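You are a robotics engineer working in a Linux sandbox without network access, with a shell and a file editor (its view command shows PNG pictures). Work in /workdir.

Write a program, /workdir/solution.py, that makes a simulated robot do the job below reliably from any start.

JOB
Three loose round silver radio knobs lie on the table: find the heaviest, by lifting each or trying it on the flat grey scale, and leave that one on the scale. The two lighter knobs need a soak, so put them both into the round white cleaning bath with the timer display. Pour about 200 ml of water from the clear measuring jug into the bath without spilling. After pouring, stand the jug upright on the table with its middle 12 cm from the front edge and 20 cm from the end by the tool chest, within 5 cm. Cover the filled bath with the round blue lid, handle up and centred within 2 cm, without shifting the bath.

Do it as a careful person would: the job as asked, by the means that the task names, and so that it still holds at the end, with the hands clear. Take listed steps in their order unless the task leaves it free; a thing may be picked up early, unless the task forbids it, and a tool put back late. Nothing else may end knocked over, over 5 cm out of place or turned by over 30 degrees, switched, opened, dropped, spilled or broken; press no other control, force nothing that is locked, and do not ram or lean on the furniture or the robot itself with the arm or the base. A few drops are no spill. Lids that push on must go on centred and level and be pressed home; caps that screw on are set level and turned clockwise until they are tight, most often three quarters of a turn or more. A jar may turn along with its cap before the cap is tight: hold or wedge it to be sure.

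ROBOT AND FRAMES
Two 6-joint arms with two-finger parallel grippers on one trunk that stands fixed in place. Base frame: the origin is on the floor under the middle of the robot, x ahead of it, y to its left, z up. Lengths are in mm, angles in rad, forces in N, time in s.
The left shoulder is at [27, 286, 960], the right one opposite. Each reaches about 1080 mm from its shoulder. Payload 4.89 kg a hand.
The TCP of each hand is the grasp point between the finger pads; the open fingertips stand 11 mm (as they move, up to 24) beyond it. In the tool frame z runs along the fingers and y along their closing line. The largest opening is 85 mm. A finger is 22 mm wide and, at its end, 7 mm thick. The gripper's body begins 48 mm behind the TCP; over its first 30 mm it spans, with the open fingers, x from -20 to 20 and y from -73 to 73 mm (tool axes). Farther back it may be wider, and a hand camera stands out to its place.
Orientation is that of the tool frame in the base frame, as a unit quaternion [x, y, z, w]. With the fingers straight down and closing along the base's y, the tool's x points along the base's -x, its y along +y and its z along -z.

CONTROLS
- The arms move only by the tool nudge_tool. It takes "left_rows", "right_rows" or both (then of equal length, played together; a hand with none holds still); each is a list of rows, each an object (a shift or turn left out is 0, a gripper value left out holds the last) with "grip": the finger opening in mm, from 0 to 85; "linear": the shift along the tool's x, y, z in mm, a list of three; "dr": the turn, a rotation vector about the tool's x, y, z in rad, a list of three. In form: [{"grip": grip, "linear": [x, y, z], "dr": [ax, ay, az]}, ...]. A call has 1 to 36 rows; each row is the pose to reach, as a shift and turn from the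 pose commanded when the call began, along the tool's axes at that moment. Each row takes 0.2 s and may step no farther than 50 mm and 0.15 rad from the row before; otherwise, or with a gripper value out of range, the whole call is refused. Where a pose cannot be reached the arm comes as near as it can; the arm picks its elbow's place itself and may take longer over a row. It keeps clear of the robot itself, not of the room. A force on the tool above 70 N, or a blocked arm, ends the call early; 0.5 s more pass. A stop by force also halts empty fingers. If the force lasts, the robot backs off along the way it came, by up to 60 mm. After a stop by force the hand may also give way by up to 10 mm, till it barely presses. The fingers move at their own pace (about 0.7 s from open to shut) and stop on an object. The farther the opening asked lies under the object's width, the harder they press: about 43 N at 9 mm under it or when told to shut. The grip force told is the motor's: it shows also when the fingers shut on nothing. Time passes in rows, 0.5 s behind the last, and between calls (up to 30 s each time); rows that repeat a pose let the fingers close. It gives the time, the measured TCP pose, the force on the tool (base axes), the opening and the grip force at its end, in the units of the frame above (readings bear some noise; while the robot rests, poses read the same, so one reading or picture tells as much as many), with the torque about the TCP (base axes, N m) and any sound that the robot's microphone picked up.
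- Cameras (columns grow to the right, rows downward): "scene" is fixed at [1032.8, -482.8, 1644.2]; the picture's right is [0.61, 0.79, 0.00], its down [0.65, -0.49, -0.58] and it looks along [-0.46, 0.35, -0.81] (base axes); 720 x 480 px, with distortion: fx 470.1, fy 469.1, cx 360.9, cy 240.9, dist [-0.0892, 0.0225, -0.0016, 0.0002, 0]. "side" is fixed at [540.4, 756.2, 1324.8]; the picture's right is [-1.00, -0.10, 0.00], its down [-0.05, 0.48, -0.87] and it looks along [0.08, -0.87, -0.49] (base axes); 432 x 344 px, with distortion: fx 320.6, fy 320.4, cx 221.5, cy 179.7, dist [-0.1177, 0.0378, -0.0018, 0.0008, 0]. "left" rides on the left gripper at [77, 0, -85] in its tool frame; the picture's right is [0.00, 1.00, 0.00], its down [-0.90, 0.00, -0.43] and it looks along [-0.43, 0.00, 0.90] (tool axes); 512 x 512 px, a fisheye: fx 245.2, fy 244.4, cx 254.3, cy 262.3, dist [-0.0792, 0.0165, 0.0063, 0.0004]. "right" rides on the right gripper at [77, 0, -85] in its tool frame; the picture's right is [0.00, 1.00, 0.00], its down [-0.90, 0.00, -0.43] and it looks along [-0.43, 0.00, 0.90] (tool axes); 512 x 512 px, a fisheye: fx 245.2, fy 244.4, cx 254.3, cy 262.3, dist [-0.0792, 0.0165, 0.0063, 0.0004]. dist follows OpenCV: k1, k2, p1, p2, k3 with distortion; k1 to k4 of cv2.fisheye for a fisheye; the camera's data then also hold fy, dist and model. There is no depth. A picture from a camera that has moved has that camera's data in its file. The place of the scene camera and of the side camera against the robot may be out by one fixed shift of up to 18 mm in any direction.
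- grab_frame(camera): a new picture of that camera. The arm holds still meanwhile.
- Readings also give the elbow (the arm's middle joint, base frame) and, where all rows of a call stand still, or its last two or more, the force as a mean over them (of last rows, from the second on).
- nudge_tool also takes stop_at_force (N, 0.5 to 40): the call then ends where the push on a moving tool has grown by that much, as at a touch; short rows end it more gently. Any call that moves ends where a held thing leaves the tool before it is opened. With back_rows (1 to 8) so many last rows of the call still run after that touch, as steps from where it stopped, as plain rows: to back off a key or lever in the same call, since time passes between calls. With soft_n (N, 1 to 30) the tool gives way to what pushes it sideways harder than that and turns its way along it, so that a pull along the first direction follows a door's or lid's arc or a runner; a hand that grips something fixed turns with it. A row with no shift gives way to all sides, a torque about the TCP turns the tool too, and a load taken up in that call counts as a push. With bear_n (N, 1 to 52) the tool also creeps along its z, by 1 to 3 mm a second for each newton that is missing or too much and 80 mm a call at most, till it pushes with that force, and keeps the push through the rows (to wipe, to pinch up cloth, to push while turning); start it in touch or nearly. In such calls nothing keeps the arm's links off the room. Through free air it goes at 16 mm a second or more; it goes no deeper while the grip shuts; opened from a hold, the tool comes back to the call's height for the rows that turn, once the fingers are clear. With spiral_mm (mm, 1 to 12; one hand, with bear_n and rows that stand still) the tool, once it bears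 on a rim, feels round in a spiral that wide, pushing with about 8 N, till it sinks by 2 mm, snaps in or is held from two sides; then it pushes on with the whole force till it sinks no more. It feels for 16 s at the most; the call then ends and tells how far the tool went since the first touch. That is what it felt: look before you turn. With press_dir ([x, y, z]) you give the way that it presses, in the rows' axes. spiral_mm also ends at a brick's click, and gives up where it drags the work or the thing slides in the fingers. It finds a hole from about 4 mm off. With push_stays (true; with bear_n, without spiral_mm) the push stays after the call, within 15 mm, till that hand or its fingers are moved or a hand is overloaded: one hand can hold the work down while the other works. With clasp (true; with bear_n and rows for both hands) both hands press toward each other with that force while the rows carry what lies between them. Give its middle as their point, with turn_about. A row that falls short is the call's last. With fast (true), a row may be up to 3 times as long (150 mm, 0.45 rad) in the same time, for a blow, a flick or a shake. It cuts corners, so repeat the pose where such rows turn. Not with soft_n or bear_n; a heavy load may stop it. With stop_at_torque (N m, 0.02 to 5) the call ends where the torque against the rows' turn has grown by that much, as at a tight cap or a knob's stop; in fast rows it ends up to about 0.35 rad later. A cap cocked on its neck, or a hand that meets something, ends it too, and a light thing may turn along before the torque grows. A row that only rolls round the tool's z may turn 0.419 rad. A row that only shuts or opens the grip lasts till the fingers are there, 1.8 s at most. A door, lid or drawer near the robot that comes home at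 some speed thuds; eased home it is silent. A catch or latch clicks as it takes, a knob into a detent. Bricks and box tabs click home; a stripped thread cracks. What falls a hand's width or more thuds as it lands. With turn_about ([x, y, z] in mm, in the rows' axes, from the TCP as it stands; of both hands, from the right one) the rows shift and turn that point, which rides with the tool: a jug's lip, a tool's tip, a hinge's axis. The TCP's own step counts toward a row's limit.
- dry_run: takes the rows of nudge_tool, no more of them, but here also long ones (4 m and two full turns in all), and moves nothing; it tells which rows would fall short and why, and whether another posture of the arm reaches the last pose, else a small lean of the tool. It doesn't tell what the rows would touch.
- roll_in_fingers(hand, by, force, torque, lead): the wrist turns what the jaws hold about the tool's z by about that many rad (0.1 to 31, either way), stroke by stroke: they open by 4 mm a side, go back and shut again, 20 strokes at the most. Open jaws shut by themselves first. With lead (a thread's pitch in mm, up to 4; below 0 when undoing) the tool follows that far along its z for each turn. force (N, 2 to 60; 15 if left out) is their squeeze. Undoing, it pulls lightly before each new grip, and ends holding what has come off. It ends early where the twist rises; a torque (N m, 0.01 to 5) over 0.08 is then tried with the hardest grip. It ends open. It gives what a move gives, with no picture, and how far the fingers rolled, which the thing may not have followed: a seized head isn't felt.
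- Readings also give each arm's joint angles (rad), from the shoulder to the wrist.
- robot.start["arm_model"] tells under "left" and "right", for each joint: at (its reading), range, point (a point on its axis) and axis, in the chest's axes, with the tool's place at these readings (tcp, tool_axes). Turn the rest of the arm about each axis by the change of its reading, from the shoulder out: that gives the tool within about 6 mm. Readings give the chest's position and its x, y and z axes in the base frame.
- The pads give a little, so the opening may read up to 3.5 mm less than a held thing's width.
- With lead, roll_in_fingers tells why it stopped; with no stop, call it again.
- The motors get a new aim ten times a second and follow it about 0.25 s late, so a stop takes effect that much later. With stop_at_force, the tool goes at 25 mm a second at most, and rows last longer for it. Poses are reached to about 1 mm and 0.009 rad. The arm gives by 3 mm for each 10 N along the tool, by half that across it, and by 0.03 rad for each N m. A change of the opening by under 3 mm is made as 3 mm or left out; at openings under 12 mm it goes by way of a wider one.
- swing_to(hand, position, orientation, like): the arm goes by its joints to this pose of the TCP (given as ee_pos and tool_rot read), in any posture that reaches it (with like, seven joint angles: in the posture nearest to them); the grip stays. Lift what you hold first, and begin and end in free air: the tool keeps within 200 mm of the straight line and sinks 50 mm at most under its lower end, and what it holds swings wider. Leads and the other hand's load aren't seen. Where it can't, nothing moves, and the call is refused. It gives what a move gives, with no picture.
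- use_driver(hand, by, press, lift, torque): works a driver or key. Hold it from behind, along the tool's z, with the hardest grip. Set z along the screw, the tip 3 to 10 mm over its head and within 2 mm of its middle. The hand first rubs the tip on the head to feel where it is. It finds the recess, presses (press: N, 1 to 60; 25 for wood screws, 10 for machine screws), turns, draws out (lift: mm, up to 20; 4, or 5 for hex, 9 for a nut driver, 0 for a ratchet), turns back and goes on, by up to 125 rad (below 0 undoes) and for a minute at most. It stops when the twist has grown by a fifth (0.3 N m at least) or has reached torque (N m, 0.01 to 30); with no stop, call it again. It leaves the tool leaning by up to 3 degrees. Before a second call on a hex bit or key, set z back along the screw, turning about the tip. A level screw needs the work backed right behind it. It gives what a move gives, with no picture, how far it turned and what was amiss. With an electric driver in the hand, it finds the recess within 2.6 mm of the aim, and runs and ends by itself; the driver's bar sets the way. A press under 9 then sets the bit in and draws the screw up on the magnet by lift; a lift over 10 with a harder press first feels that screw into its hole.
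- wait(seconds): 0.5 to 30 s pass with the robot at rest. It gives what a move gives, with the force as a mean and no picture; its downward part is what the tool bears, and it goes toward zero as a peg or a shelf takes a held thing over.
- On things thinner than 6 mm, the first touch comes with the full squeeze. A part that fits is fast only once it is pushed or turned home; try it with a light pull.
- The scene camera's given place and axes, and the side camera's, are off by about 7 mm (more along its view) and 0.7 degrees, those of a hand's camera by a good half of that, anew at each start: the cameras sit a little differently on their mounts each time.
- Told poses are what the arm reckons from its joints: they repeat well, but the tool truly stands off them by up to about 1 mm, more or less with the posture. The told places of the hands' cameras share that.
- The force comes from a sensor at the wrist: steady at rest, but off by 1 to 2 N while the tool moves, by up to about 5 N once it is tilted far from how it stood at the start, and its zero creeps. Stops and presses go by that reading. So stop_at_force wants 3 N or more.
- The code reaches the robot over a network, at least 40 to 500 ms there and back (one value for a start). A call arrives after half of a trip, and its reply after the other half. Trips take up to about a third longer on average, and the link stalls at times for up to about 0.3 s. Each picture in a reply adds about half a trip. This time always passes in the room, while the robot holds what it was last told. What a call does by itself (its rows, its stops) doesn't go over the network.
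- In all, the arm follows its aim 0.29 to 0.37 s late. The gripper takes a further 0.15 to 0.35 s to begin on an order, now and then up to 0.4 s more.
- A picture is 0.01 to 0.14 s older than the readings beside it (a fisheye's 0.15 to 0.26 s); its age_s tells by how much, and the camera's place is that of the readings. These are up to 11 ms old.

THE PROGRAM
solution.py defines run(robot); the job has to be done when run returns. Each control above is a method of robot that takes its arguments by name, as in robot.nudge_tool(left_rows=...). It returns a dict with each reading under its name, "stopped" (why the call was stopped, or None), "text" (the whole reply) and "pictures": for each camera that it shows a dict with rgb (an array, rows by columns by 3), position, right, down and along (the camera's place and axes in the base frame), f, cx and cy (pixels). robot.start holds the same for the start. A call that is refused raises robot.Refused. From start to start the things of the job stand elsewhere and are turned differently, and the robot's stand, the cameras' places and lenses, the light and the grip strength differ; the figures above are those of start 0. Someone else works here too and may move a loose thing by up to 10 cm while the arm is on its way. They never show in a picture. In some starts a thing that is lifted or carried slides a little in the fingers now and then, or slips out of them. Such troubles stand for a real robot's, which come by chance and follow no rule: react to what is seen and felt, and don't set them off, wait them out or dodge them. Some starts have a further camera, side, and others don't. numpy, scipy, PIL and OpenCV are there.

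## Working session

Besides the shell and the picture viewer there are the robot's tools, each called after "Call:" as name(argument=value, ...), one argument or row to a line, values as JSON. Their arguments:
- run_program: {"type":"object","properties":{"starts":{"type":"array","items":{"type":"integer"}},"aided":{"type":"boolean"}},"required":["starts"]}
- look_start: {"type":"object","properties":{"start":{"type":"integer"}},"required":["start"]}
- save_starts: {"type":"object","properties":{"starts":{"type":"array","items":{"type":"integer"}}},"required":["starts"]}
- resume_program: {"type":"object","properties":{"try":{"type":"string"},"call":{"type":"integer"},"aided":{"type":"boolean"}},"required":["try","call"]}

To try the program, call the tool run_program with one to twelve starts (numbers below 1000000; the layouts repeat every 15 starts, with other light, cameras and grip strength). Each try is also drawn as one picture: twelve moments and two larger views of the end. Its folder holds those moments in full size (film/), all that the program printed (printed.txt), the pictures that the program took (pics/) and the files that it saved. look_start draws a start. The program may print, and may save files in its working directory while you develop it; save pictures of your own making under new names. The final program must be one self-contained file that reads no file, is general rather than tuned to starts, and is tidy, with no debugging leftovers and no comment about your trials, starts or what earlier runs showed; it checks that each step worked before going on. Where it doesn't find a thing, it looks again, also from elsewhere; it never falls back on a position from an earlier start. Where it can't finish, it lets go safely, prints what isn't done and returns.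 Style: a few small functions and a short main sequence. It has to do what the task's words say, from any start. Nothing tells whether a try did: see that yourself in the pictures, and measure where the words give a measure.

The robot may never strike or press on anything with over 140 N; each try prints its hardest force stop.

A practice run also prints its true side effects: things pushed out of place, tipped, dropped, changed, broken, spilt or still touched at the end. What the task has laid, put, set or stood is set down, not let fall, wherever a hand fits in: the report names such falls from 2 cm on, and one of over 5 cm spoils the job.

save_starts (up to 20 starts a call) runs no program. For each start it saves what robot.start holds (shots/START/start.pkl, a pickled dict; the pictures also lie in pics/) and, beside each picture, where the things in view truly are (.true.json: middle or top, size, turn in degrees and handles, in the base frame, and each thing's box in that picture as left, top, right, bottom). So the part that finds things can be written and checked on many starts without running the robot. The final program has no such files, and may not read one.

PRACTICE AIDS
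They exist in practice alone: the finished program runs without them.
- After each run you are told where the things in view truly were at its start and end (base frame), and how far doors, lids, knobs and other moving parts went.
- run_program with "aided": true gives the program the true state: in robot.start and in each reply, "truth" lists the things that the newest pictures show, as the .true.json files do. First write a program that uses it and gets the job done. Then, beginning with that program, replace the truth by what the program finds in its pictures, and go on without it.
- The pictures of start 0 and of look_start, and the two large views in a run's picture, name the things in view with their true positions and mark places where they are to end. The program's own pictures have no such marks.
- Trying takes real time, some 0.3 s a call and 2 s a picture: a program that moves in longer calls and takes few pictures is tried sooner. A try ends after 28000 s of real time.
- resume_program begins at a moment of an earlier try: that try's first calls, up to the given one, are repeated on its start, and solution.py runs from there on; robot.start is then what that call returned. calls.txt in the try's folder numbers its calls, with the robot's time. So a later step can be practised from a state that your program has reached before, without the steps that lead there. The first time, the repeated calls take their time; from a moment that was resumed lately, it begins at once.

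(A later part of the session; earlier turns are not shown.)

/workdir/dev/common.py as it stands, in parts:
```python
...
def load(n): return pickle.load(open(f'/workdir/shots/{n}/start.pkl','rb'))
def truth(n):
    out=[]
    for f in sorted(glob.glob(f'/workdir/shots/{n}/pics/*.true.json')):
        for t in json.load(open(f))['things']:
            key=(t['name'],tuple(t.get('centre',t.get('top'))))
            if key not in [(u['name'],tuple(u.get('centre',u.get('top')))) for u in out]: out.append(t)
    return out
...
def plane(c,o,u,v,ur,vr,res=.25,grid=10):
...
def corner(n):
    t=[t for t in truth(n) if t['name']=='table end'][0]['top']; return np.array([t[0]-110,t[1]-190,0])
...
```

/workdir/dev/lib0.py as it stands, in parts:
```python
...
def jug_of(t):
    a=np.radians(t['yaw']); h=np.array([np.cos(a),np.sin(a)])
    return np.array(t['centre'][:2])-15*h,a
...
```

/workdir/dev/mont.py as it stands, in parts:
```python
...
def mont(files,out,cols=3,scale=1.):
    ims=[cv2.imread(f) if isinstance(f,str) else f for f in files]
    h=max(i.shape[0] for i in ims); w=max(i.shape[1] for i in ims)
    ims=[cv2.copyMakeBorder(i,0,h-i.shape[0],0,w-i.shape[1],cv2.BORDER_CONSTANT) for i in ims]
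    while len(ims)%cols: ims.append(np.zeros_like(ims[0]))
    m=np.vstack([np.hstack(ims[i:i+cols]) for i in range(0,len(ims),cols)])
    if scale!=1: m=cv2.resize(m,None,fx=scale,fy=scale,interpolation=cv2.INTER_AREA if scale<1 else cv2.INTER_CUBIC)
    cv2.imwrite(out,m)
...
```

```bash
cd /workdir && ls && ls dev runs && cat dev/common.py && cat dev/lib0.py && cat dev/mont.py
```

```text
dev
pics
runs
shots
solution.py
start0
dev:
common.py
e1.py
e2.py
e3.py
e4.py
e5.py
k2.py
kin.py
lib0.py
m.png
m2.png
mont.py
r.png
scene0.png
scene1.png
scene2.png
scene3.png

runs:
002_start2
003_start13
004_start11
004_start8
005_start11
006_start0
006_start1
006_start3
006_start5
006_start7
006_start9
import pickle, json, glob, numpy as np, cv2
def load(n): return pickle.load(open(f'/workdir/shots/{n}/start.pkl','rb'))
def truth(n):
    out=[]
    for f in sorted(glob.glob(f'/workdir/shots/{n}/pics/*.true.json')):
        for t in json.load(open(f))['things']:
            key=(t['name'],tuple(t.get('centre',t.get('top'))))
            if key not in [(u['name'],tuple(u.get('centre',u.get('top')))) for u in out]: out.append(t)
    return out
def pic(path):
    d=json.load(open(path.replace('.png','.json')))
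    for k in ('position','right','down','along','dist'): d[k]=np.array(d[k],float)
    d['rgb']=cv2.imread(path)[:,:,::-1].copy(); return d
def project(c,P):
    v=(np.asarray(P,float)-c['position'])@np.array([c['right'],c['down'],c['along']]).T
    k=c['dist']
    if c['model']=='fisheye':
        r=np.hypot(v[...,0],v[...,1])+1e-9; th=np.arctan2(r,v[...,2]); t2=th*th
        s=th*(1+t2*(k[0]+t2*(k[1]+t2*(k[2]+t2*k[3]))))/r
        x,y=v[...,0]*s,v[...,1]*s
    else:
        a,b=v[...,0]/v[...,2],v[...,1]/v[...,2]; r2=a*a+b*b; s=1+r2*(k[0]+r2*(k[1]+r2*k[4]))
        x=a*s+2*k[2]*a*b+k[3]*(r2+2*a*a); y=b*s+k[2]*(r2+2*b*b)+2*k[3]*a*b
    return np.stack([c['cx']+c['f']*x,c['cy']+c['fy']*y],-1)
def plane(c,o,u,v,ur,vr,res=.25,grid=10):
    U,V=np.meshgrid(np.arange(*ur,res),np.arange(*vr,res))
    px=project(c,np.array(o,float)+U[...,None]*np.array(u,float)+V[...,None]*np.array(v,float)).astype('f4')
    im=cv2.remap(c['rgb'],px[...,0],px[...,1],cv2.INTER_CUBIC)[:,:,::-1].copy()
    if grid:
        for a in range(int(np.ceil(ur[0]/grid))*grid,int(ur[1]),grid):
            for b in range(int(np.ceil(vr[0]/grid))*grid,int(vr[1]),grid):
                cv2.circle(im,(int((a-ur[0])/res),int((b-vr[0])/res)),2 if a%50==0 and b%50==0 else 1,(0,0,255) if a%50==0 or b%50==0 else (255,0,0),-1)
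    return im
def ray(c,px):
    K=np.array([[c['f'],0,c['cx']],[0,c['fy'],c['cy']],[0,0,1.]])
    p=np.array(px,float).reshape(-1,1,2)
    u=(cv2.fisheye.undistortPoints(p,K,c['dist']) if c['model']=='fisheye' else cv2.undistortPoints(p,K,c['dist'])).reshape(-1,2)
    d=u[:,:1]*c['right']+u[:,1:]*c['down']+c['along']; return d/np.linalg.norm(d,axis=1)[:,None]
def onz(c,px,z):
    d=ray(c,px); return c['position']+d*((z-c['position'][2])/d[:,2:])
def corner(n):
    t=[t for t in truth(n) if t['name']=='table end'][0]['top']; return np.array([t[0]-110,t[1]-190,0])
def tri(obs):
    A=np.zeros((3,3)); b=np.zeros(3)
    for n,cam,px in obs:
        c=load(n)['pictures'][cam]; d=ray(c,px)[0]; M=np.eye(3)-np.outer(d,d); A+=M; b+=M@(c['position']-corner(n))
    return np.linalg.solve(A,b).round()
import numpy as np, cv2, pickle
from scipy.spatial.transform import Rotation as Rot
DOWN=np.diag([-1.,1.,-1.])
def Rz(a): return Rot.from_rotvec([0,0,a]).as_matrix()
def Ry(a): return Rot.from_rotvec([0,a,0]).as_matrix()
def Rx(a): return Rot.from_rotvec([a,0,0]).as_matrix()
def down(yaw=0.): return Rz(yaw)@DOWN
class Arm:
    def __init__(s,robot,side):
        s.robot,s.side=robot,side; s.take(robot.start); s.n=0
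    def take(s,r):
        s.r=r
        if s.side+'_ee_pos' in r:
            s.p=np.array(r[s.side+'_ee_pos'],float); s.R=Rot.from_quat(r[s.side+'_tool_rot']).as_matrix()
            s.f=np.array(r[s.side+'_ft_force']); s.t=np.array(r[s.side+'_wrist_torque']); s.w=r[s.side+'_gripper_width']
            s.q=r[s.side+'_joint angles']; s.gf=r[s.side+'_grasp_force']
        return r
    def say(s,tag=''):
        print(tag,'t',s.r.get('time'),'p',s.p,'f',s.f,'tq',s.t,'w',s.w,'gf',s.gf,'q',s.q,'stop',s.r['stopped'])
    def move(s,p=None,R=None,grip=None,step=35,turn=0.12,hold=0,**kw):
        p=s.p if p is None else np.array(p,float); R=s.R if R is None else R
        while True:
            d=s.R.T@(p-s.p); w=Rot.from_matrix(s.R.T@R).as_rotvec()
            n=max(1,int(np.ceil(max(np.linalg.norm(d)/step,np.linalg.norm(w)/turn))))
            fr=[min(1,(i+1)/n) for i in range(n+hold)]
            rows=[{'linear':(d*f).tolist(),'dr':(w*f).tolist()} for f in fr[:36]]
            if grip is not None:
                for r in rows: r['grip']=grip
            r=s.take(s.robot.nudge_tool(**{s.side+'_rows':rows},**kw))
            if r['stopped'] or len(fr)<=36: return r
    def grip(s,g,n=2):
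        return s.take(s.robot.nudge_tool(**{s.side+'_rows':[{'grip':g}]*n}))
    def wait(s,t): return s.take(s.robot.wait(seconds=t))
    def look(s,cam=None):
        cam=cam or s.side
        r=s.robot.grab_frame(camera=cam); s.truth=r.get('truth'); return r['pictures'][cam]
def things(r,name):
    return [t for t in (r['truth']['things'] if isinstance(r['truth'],dict) else r['truth']) if name in t['name']]
def jug_of(t):
    a=np.radians(t['yaw']); h=np.array([np.cos(a),np.sin(a)])
    return np.array(t['centre'][:2])-15*h,a
def bath_of(t):
    a=np.radians(t['yaw']+90); return np.array(t['centre'][:2])+12*np.array([np.cos(a),np.sin(a)])
def look_pose(cam,target,flip=False):
    """tool pose putting the camera at cam, looking at target; camera on top of the hand"""
    cam=np.array(cam,float); a=np.array(target,float)-cam; a/=np.linalg.norm(a)
    r=np.cross(a,[0,0,1.]); r/=np.linalg.norm(r)
    if flip: r=-r
    d=np.cross(a,r)
    Rc=np.array([[0,1,0],[-.9026,0,-.4305],[-.4305,0,.9026]]).T
    R=np.array([r,d,a]).T@Rc.T
    return cam-R@[77,0,-85],R
def handle_pose(jug,ja,lean,hz,r=94):
    Rj=Rz(ja); R=Rj@Ry(lean)@DOWN
    return np.array([*jug,740.])+Rj@[r,0,hz]-4*R[:,2],R
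import sys,cv2,numpy as np
def mont(files,out,cols=3,scale=1.):
    ims=[cv2.imread(f) if isinstance(f,str) else f for f in files]
    h=max(i.shape[0] for i in ims); w=max(i.shape[1] for i in ims)
    ims=[cv2.copyMakeBorder(i,0,h-i.shape[0],0,w-i.shape[1],cv2.BORDER_CONSTANT) for i in ims]
    while len(ims)%cols: ims.append(np.zeros_like(ims[0]))
    m=np.vstack([np.hstack(ims[i:i+cols]) for i in range(0,len(ims),cols)])
    if scale!=1: m=cv2.resize(m,None,fx=scale,fy=scale,interpolation=cv2.INTER_AREA if scale<1 else cv2.INTER_CUBIC)
    cv2.imwrite(out,m)
if __name__=='__main__':
    mont(sys.argv[4:],sys.argv[1],int(sys.argv[2]),float(sys.argv[3]))
```

```bash
cd /workdir && cat dev/e4.py && cat dev/e5.py && cat dev/k2.py && cat dev/kin.py
```

```text
GRIP=np.array([78,0,112.]); TIP=np.array([-70,0,143.])
def run(robot):
    R=Arm(robot,'right'); L=Arm(robot,'left')
    st=robot.start
    L.move([430,520,1150],down())
    bath=bath_of(things(st,'ultrasonic')[0]); pan=np.array(things(st,'pan')[0]['top'])
    def js(tag):
        t=things(R.r,'jug'); t=t[0] if t else {}
        print(tag,R.r['time'],R.r.get('right_mean force'),R.t,R.w,R.gf,R.p,[v for k,v in t.items() if k not in('name','size')],R.r['stopped'] and R.r['stopped'][:60], [l for l in R.r['text'].split('\n') if 'sound' in l or 'hear' in l])
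    R.wait(.5)
    for k in range(2):
        jug,ja=jug_of(things(R.r,'jug')[0])
        s=1 if np.sin(ja)<0 else -1
        G=down(s*np.pi/2); Q=Rz(ja)@G; p=np.array([*jug,740])+Rz(ja)@GRIP
        R.move(p+[0,0,80],Q,grip=75); R.look(); R.move(p,Q,step=20,hold=3); js('at')
        if np.linalg.norm(jug_of(things(R.r,'jug')[0])[0]-jug)<5: break
        R.move(p+[0,0,80],Q)
    R.look()
    R.grip(0); js('grip')
    R.move(p+[0,0,60],Q,step=15,hold=3); js('up'); R.look()
    ps=pan+Rz(ja)@GRIP
    def weigh():
        R.move(ps+[0,0,45],Q); R.move(ps+[0,0,12],Q); R.wait(1); js('over scale')
        R.move(ps+[0,0,-1],Q,step=3); R.grip(70); R.wait(1); js('on scale'); R.look()
    weigh()
    R.grip(0); R.move(ps+[0,0,45],Q,step=15); R.wait(1); js('up')
    az=np.arctan2(bath[1]+420,bath[0]-60)-.2
    def pp(th,back,up):
        Rj=Rz(az)@Ry(-np.radians(th))
        return np.array([*bath,860+up])+Rz(az)@[back,0,0]+Rj@(GRIP-TIP),Rj@G
    R.move(ps+[0,0,130],Q)
    R.move(*pp(0,-200,170),step=25,turn=.1); R.wait(1); js('0'); R.look()
    R.move(*pp(40,-40,130),step=20,turn=.07); R.wait(1); js('40')
    R.move(*pp(45,10,70),step=15); R.wait(1); js('45'); R.look(); R.look('scene')
    for i in range(4):
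        R.move(*pp(42,10,70)); R.move(*pp(45,10,70),turn=.02); R.wait(1); js('45 again')
    for th in range(48,68,2):
        R.move(*pp(th,15,np.interp(th,[45,60,70],[60,40,30])),turn=.02,hold=2); js(f'{th}')
        for t in (.5,.5,1,2): R.wait(t); print('    ',R.r['time'],R.r['right_mean force'])
        if th in(60,): R.look(); R.look('scene')
    R.move(*pp(42,10,70),turn=.06); R.move(*pp(45,10,70),turn=.02); R.wait(1); js('45 after'); R.look(); R.look('scene')
    R.move(*pp(40,-40,130),step=20); R.move(*pp(0,-200,170),step=20,turn=.08); R.wait(1); js('0'); R.look()
    R.move(ps+[0,0,130],Q); weigh()
    R.move(ps+[0,0,100],Q)
import time, json
def run(robot):
    T0=time.time()
    R=Arm(robot,'right'); L=Arm(robot,'left'); st=robot.start; log=[]
    L.move([430,520,1150],down(),step=45)
    te=np.array(things(st,'table end')[0]['top'][:2]); cor=te-[110,190]
    bath=bath_of(things(st,'ultrasonic')[0]); pan=np.array(things(st,'pan')[0]['top']); lid=np.array(things(st,'bath lid')[0]['centre'][:2])
    jug,ja=jug_of(things(st,'jug')[0])
    def shot(tag):
        p=R.look(); log.append((tag,p,R.p,R.R,R.truth)); pickle.dump(log,open('log.pkl','wb'))
    def view(tag,xy,z,yaw=0.,lean=0.):
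        Q=Rz(yaw)@Ry(-lean)@DOWN
        R.move(np.array([*xy,z])-Q@[77,0,-85],Q,step=45,turn=.14,hold=2); shot(tag)
    view('over',[640,-110],1170)
    view('over',[500,-150],1100)
    view('lid',lid+[40,0],1000,1.0); view('lid',lid+[40,0],1000,-1.0)
    view('jug',jug+[70,70],1030,0)
    view('jug',jug+[0,0],1020,0)
    view('jug',jug+[-70,70],1020,0)
    view('jug',jug+[-70,-70],1020,0)
    view('jug',jug+[70,-70],1020,0)
    view('jug',jug+[0,-190],1020,0)
    view('bath',bath-[110,0],1040,0)
    view('mid',cor+[270,330],1020,0)
    print('views',R.r['time'],round(time.time()-T0))
    K=down(-np.pi/2+.3)
    for i in range(3):
        for tries in range(3):
            R.wait(.5); ks=things(R.r,'pulled')
            if len(ks)<3: view('mid',cor+[270,330],1020,0); R.wait(.5); ks=things(R.r,'pulled')
            k=ks[i]; c=np.array(k['centre']); d=k['size'][0]
            R.move([c[0],c[1],max(R.p[2],850)],K,grip=d+20,step=45,turn=.14)
            R.move([c[0],c[1],820],K,hold=2); shot('knob')
            R.move([c[0],c[1],790],K); R.move([c[0],c[1],765],K,step=5,stop_at_force=8); shot('at')
            R.grip(0,1); print('grip',k['name'],c,R.w,R.gf,[u['centre'] for u in things(R.r,'pulled')])
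            ok=abs(R.w-d)<4
            for p,Q in [([c[0],c[1],820],K),([pan[0],pan[1],820],down()),([pan[0],pan[1],783.5],down())][:3 if ok else 1]:
                R.move(p,Q,turn=.14,step=45 if p[2]>800 else 15)
                if R.r['stopped']: print(R.r['text']); ok=False; shot('lost'); break
            if ok: break
        R.move(hold=3); f1=R.r.get('right_mean force'); R.grip(d+20,1); R.wait(.5); print('release',f1,R.r['right_mean force']); shot('scale')
        R.grip(0,1)
        for p,Q in [([pan[0],pan[1],820],down()),([c[0],c[1],820],K),([c[0],c[1],765.5],K)]:
            R.move(p,Q,turn=.14,step=45 if p[2]>800 else 15)
            if R.r['stopped']: print(R.r['text']); shot('lost')
        R.grip(d+20,1); R.move([c[0],c[1],850],K); shot('left')
        print('knob',R.r['time'],round(time.time()-T0))
    for step in (8,1.5,.5):
        out=[]
        for i in range(4):
            R.move(R.p+[0,0,8*(-1)**i],K,step=step,hold=3); out.append(R.r.get('right_mean force'))
        print(step,out)
    print('end',R.r['time'],round(time.time()-T0))
from kin import *
def vol(th,lip=-70,r0=48,r1=58,z0=3):
    z=np.linspace(z0,145,300); r=r0+(r1-r0)*(z-z0)/(145-z0)
    x=np.clip((lip+(145-z)/np.tan(th))/r,-1,1)
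    return np.trapezoid(r*r*(np.pi/2+np.arcsin(x)+x*np.sqrt(1-x*x)),z)/1000
for t in range(35,90,5): print(t,round(vol(np.radians(t))),round(vol(np.radians(t),-58)))
for n in (1,3):
    b=bath_of([t for t in truth(n) if 'ultra' in t['name']][0]); rad=np.arctan2(b[1]+420,b[0]-60)
    for da in (45,30,15,0,-15,-30,-45):
        az=rad+np.radians(da); out=[]
        for th,back,up in [(0,-200,160),(30,-120,130),(40,-70,110),(45,-20,70),(45,0,60),(50,0,55),(55,10,50),(60,15,40),(70,25,30),(80,25,25)]:
            q=AT.copy(); q[5]=1.5; q[:4]=[rad-.14,.8,.9,1.7+np.radians(th)]
            q=ik(*pour_pose(b,az,np.radians(th),0,0,back,up),q)
            out.append(None if q is None else (round(float(q[2]),2),round(float(q[4]),1)))
        print(n,da,out)
import sys; sys.path.insert(0,'/workdir/dev')
from common import *
from lib0 import *
M=load(0)['arm_model']['right']; J=[0,1,3,4,5,6]
PT=np.array(M['point'])[J]+[0,0,960]; AX=np.array(M['axis'])[J]; AT=np.array(M['at'])[J]; RG=np.array(M['range'])[J]
def rod(w): return cv2.Rodrigues(np.asarray(w,float))[0]
def fk(q):
    R=np.eye(3); t=np.zeros(3); P=[];A=[]
    for p,a,d in zip(PT,AX,q-AT):
        P.append(R@p+t); A.append(R@a); S=rod(a*d); t=t+R@(p-S@p); R=R@S
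    return R@(np.array(M['tcp'])+[0,0,960])+t,R@np.array(M['tool_axes']).T,np.array(P),np.array(A)
def ik(p,R,q):
    q=q.copy()
    for i in range(40):
        x,Q,P,A=fk(q); e=np.r_[(p-x)/300,cv2.Rodrigues(R@Q.T)[0].ravel()]
        if abs(e).max()<1e-4: return q
        Jm=np.vstack([np.cross(A,x-P).T/300,A.T]); d=np.linalg.solve(Jm.T@Jm+1e-4*np.eye(6),Jm.T@e); q+=d*min(1,.4/abs(d).max())
    return None
def pour_pose(bath,az,th,flip,lean,back=25,up=40):
    Rj=Rz(az)@Ry(-th); tip=np.array([*bath,860+up])+Rz(az)@[back,0,0]
    G=Rx(-lean)@down(-np.pi/2+np.pi*flip)
    return tip+Rj@(np.array([78,0,115])-[-70,0,143]),Rj@G
if __name__=='__main__':
  for n,lean in [(1,.2),(1,.1),(3,0),(6,0)]:
    b=bath_of([t for t in truth(n) if 'ultra' in t['name']][0]); rad=np.arctan2(b[1]+420,b[0]-60)
    print('start',n,b.round(),np.hypot(b[0]-60,b[1]+420).round(),lean)
    for flip in(0,1):
      for da in (90,75,60,45,30,15,0,-30,-60,-90):
        az=rad+np.radians(da); q=AT.copy(); q[5]=(rad-.14-(az-np.pi/2+np.pi*flip)+np.pi)%(2*np.pi)-np.pi; q[:4]=[rad-.14,.8,.9,1.7]
        qs=[];ws=[]
        for th,back,up in [(0,100,60),(20,80,60),(40,50,55),(50,30,45),(60,25,35),(70,25,30),(80,25,25)]:
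            q=ik(*pour_pose(b,az,np.radians(th),flip,lean,back,up),q)
            if q is None: break
            qs.append(q); ws.append(fk(q)[2][3]-corner(n))
        if q is None: print(' ',flip,da,'fail at',th); continue
        qs=np.array(qs); print(' ',flip,da,'min',qs.min(0)[2:].round(2),'max',qs.max(0)[3:].round(2),'w1 end',ws[-1].round())
```

```bash
cd /workdir && cat > dev/v1.py <<'E'
import sys; sys.path.insert(0,'dev')
from common import *; from mont import mont
ims=[]
for n in (0,1,3,5,7,9):
    log=pickle.load(open(f'runs/006_start{n}/log.pkl','rb')); cor=corner(n)
    print(n,[l[0] for l in log])
    for tag,p,P,R,tr in log:
        if tag=='scale':
            for k in ('position','right','down','along','dist'): p[k]=np.array(p[k],float)
            ims.append(plane(p,cor+[47,590,758],[0,-1,0],[-1,0,0],(-80,80),(-130,30),.5,0))
mont(ims,'dev/m.png',6,.9)
E
python3 dev/v1.py
```

```text
0 ['over', 'over', 'lid', 'lid', 'jug', 'jug', 'jug', 'jug', 'jug', 'jug', 'bath', 'mid', 'knob', 'at', 'scale', 'left', 'knob', 'at', 'scale', 'lost', 'left', 'knob', 'at', 'knob', 'at', 'scale', 'left']
1 ['over', 'over', 'lid', 'lid', 'jug', 'jug', 'jug', 'jug', 'jug', 'jug', 'bath', 'mid', 'knob', 'at', 'scale', 'left', 'knob', 'at', 'scale', 'left', 'knob', 'at', 'scale', 'left']
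3 ['over', 'over', 'lid', 'lid', 'jug', 'jug', 'jug', 'jug', 'jug', 'jug', 'bath', 'mid', 'knob', 'at', 'scale', 'left', 'knob', 'at', 'knob', 'at', 'scale', 'left', 'knob', 'at', 'scale', 'left']
5 ['over', 'over', 'lid', 'lid', 'jug', 'jug', 'jug', 'jug', 'jug', 'jug', 'bath', 'mid', 'knob', 'at', 'scale', 'left', 'knob', 'at', 'scale', 'left', 'knob', 'at', 'scale', 'left']
7 ['over', 'over', 'lid', 'lid', 'jug', 'jug', 'jug', 'jug', 'jug', 'jug', 'bath', 'mid', 'knob', 'at', 'scale', 'left', 'knob', 'at', 'scale', 'left', 'knob', 'at', 'knob', 'at', 'scale', 'left']
9 ['over', 'over', 'lid', 'lid', 'jug', 'jug', 'jug', 'jug', 'jug', 'jug', 'bath', 'mid', 'knob', 'at', 'scale', 'left', 'knob', 'at', 'scale', 'left', 'knob', 'at', 'knob', 'at', 'scale', 'left']
```

View /workdir/dev/m.png

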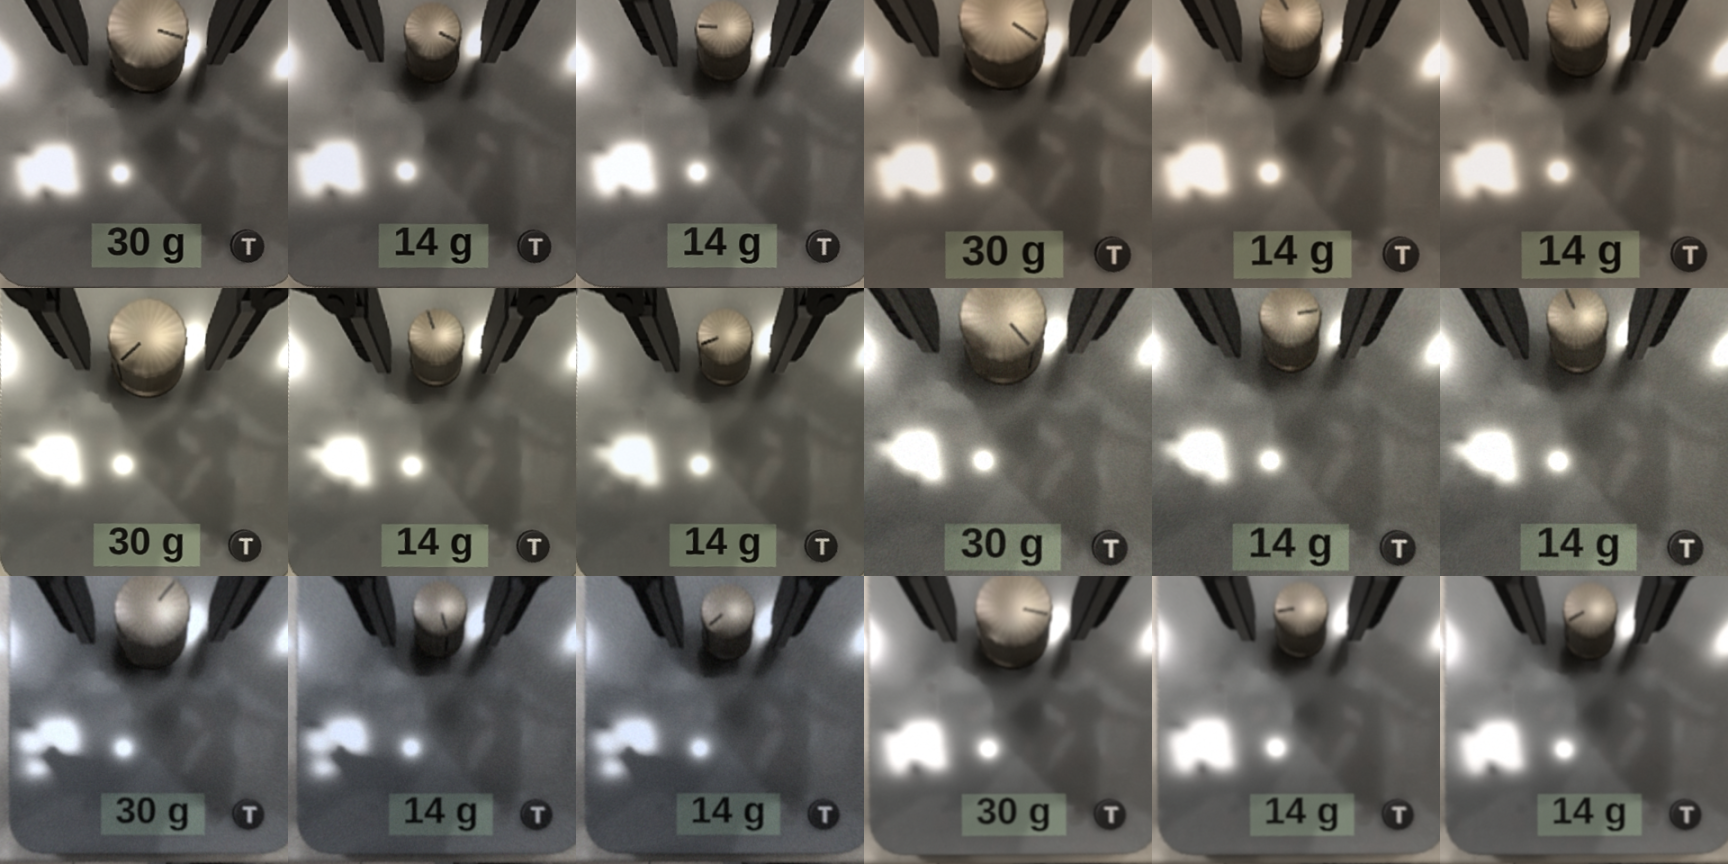

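View /workdir/start0/pics/000_scene.png

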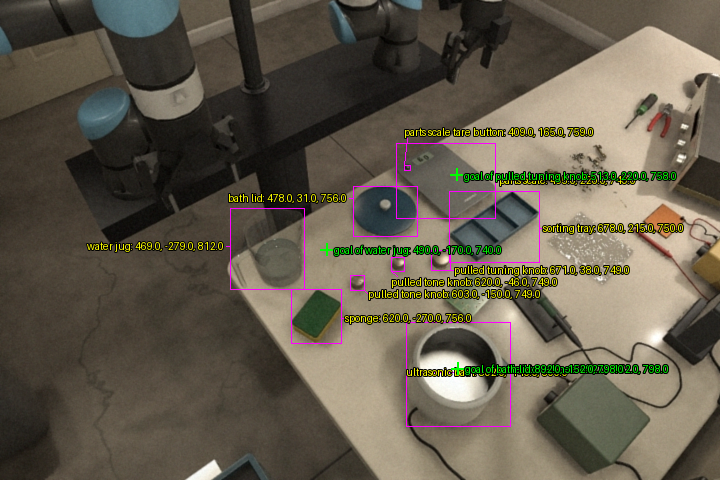

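```bash
cd /workdir && cat >> dev/common.py <<'E'
def logs(n,run='006'):
    log=pickle.load(open(f'/workdir/runs/{run}_start{n}/log.pkl','rb'))
    for l in log:
        for k in ('position','right','down','along','dist'): l[1][k]=np.array(l[1][k],float)
    return log
E
cat > dev/v2.py <<'E'
import sys; sys.path.insert(0,'dev')
from common import *; from mont import mont
n=int(sys.argv[1]); log=logs(n)
mont([l[1]['rgb'][:,:,::-1] for l in log[:12]],'dev/m.png',4,.9)
E
python3 dev/v2.py 1
```

```text
(no output)
```

View /workdir/dev/m.png

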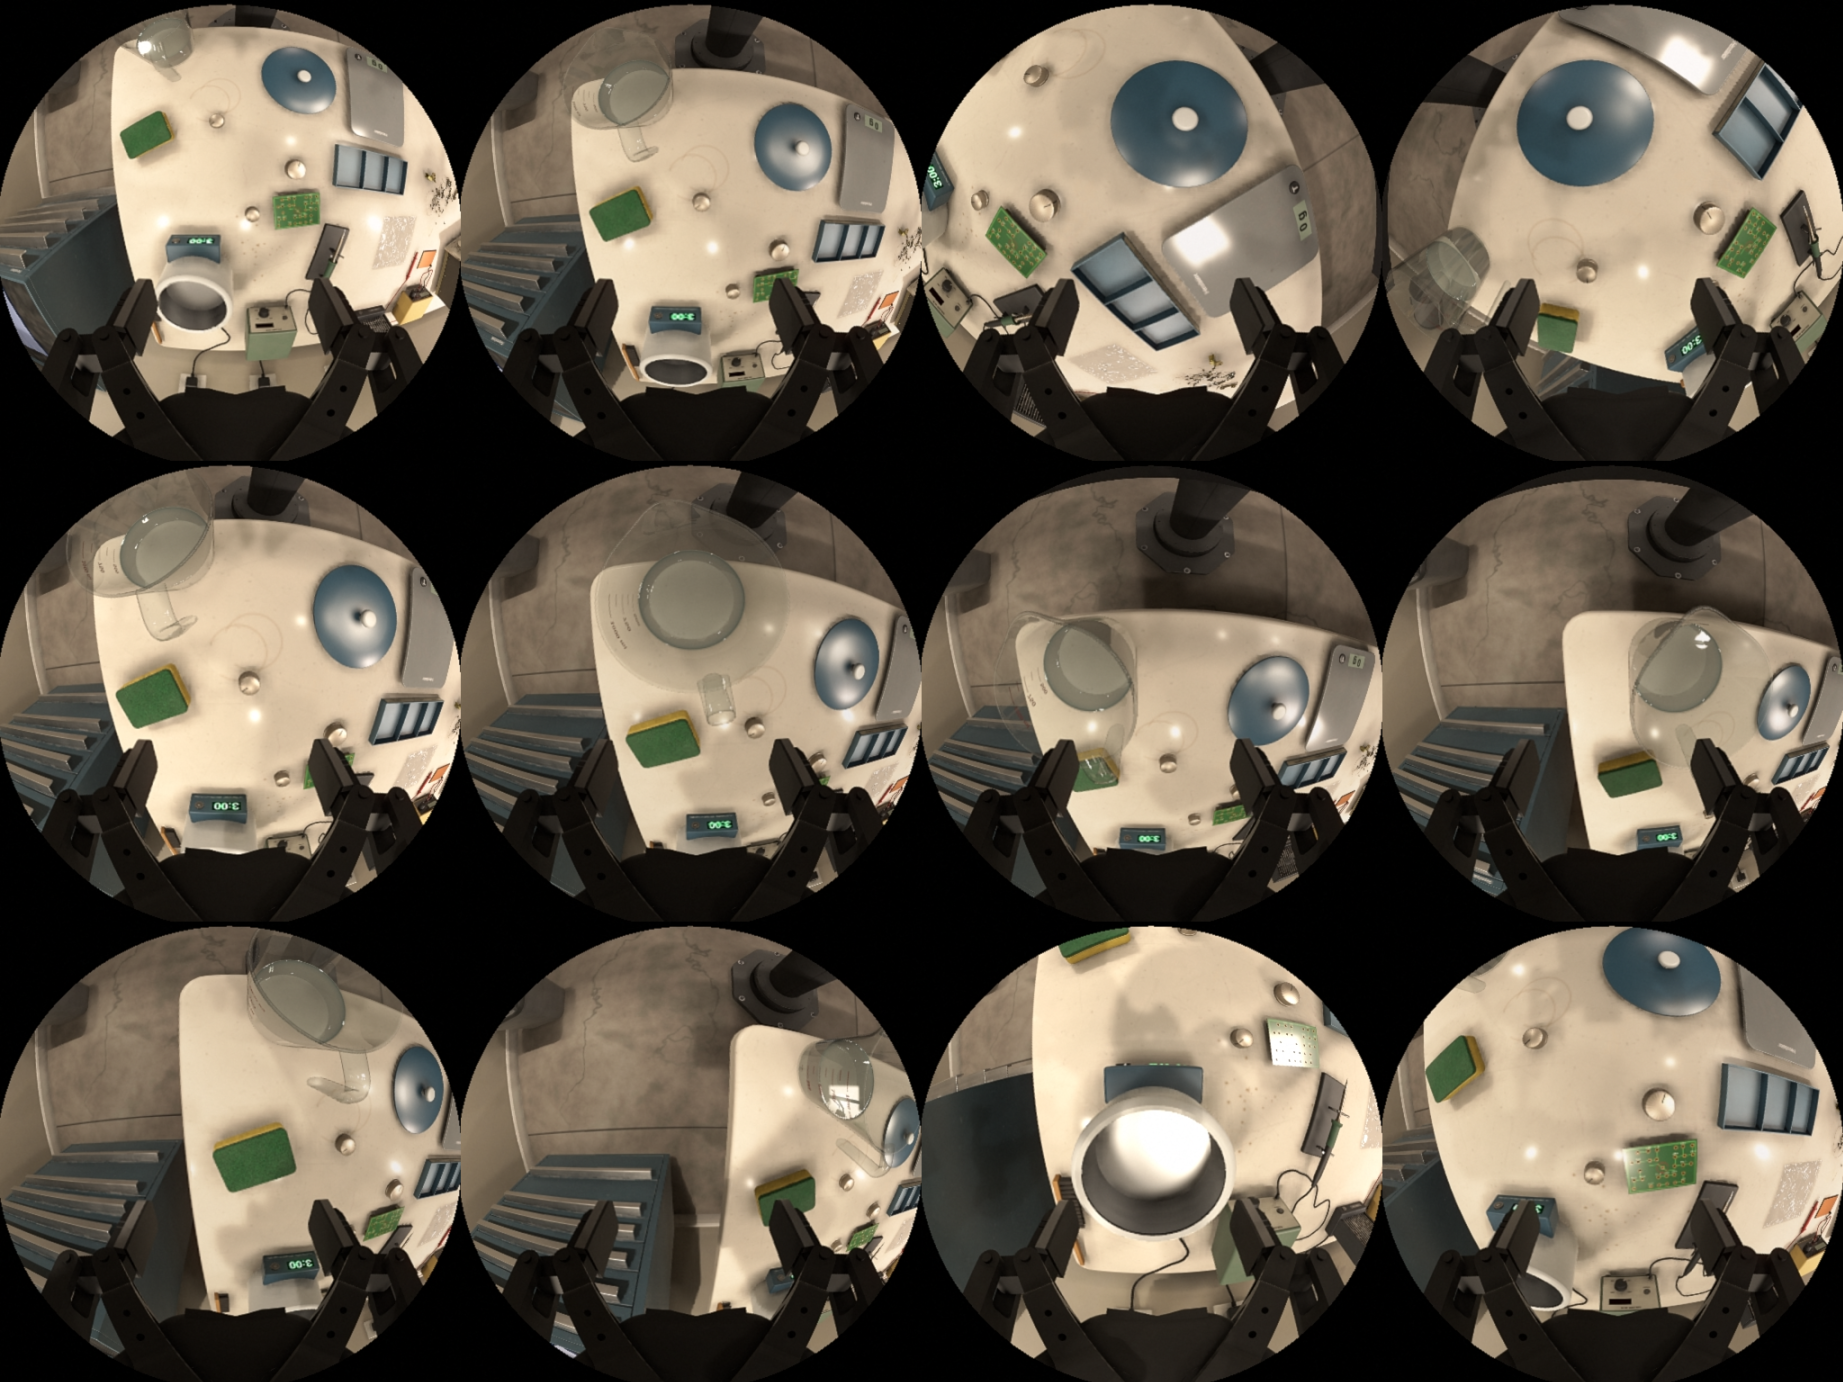

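```bash
cd /workdir && cat > dev/v3.py <<'E'
import sys; sys.path.insert(0,'dev')
from common import *; from mont import mont; from lib0 import *
ims=[]
for n in (0,1,3,5,7,9):
    log=logs(n); t=[t for t in truth(n) if 'jug' in t['name']][0]; j,a=jug_of(t); print(n,t,j-corner(n)[:2])
    ims.append(plane(log[5][1],[*j,880],[0,1,0],[1,0,0],(-120,120),(-120,120),.4,0))
mont(ims,'dev/m.png',3,1)
E
python3 dev/v3.py
```

```text
0 {'name': 'water jug', 'centre': [469.0, -279.0, 812.0], 'size': [173.0, 120.0, 145.0], 'yaw': -87.0, 'tilt': 0, 'foot_top_z': [740.0, 885.0], 'handles': [[474.0, -359.0, 820.0]], 'box': [13, 140, 98, 229]} [ 98.21496066 105.97944302]
1 {'name': 'water jug', 'centre': [439.0, -225.0, 812.0], 'size': [173.0, 120.0, 145.0], 'yaw': 14.0, 'tilt': 0, 'foot_top_z': [740.0, 885.0], 'handles': [[517.0, -206.0, 820.0]], 'box': [9, 87, 112, 212]} [ 54.44556411 141.37117157]
3 {'name': 'water jug', 'centre': [364.0, -272.0, 812.0], 'size': [173.0, 120.0, 145.0], 'yaw': -88.0, 'tilt': 0, 'foot_top_z': [740.0, 885.0], 'handles': [[367.0, -352.0, 820.0]], 'box': [51, 116, 144, 202]} [ 43.47650755 162.99086241]
5 {'name': 'water jug', 'centre': [414.0, -340.0, 812.0], 'size': [173.0, 120.0, 145.0], 'yaw': -169.0, 'tilt': 0, 'foot_top_z': [740.0, 885.0], 'handles': [[335.0, -355.0, 820.0]], 'box': [39, 132, 121, 233]} [108.72440775  82.86213493]
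7 {'name': 'water jug', 'centre': [415.0, -250.0, 812.0], 'size': [173.0, 120.0, 145.0], 'yaw': 0.0, 'tilt': 0, 'foot_top_z': [740.0, 885.0], 'handles': [[495.0, -250.0, 820.0]], 'box': [4, 86, 115, 222]} [ 80. 120.]
9 {'name': 'water jug', 'centre': [423.0, -294.0, 812.0], 'size': [173.0, 120.0, 145.0], 'yaw': -89.0, 'tilt': 0, 'foot_top_z': [740.0, 885.0], 'handles': [[424.0, -374.0, 820.0]], 'box': [1, 78, 94, 185]} [52.7382139  90.99771543]
```

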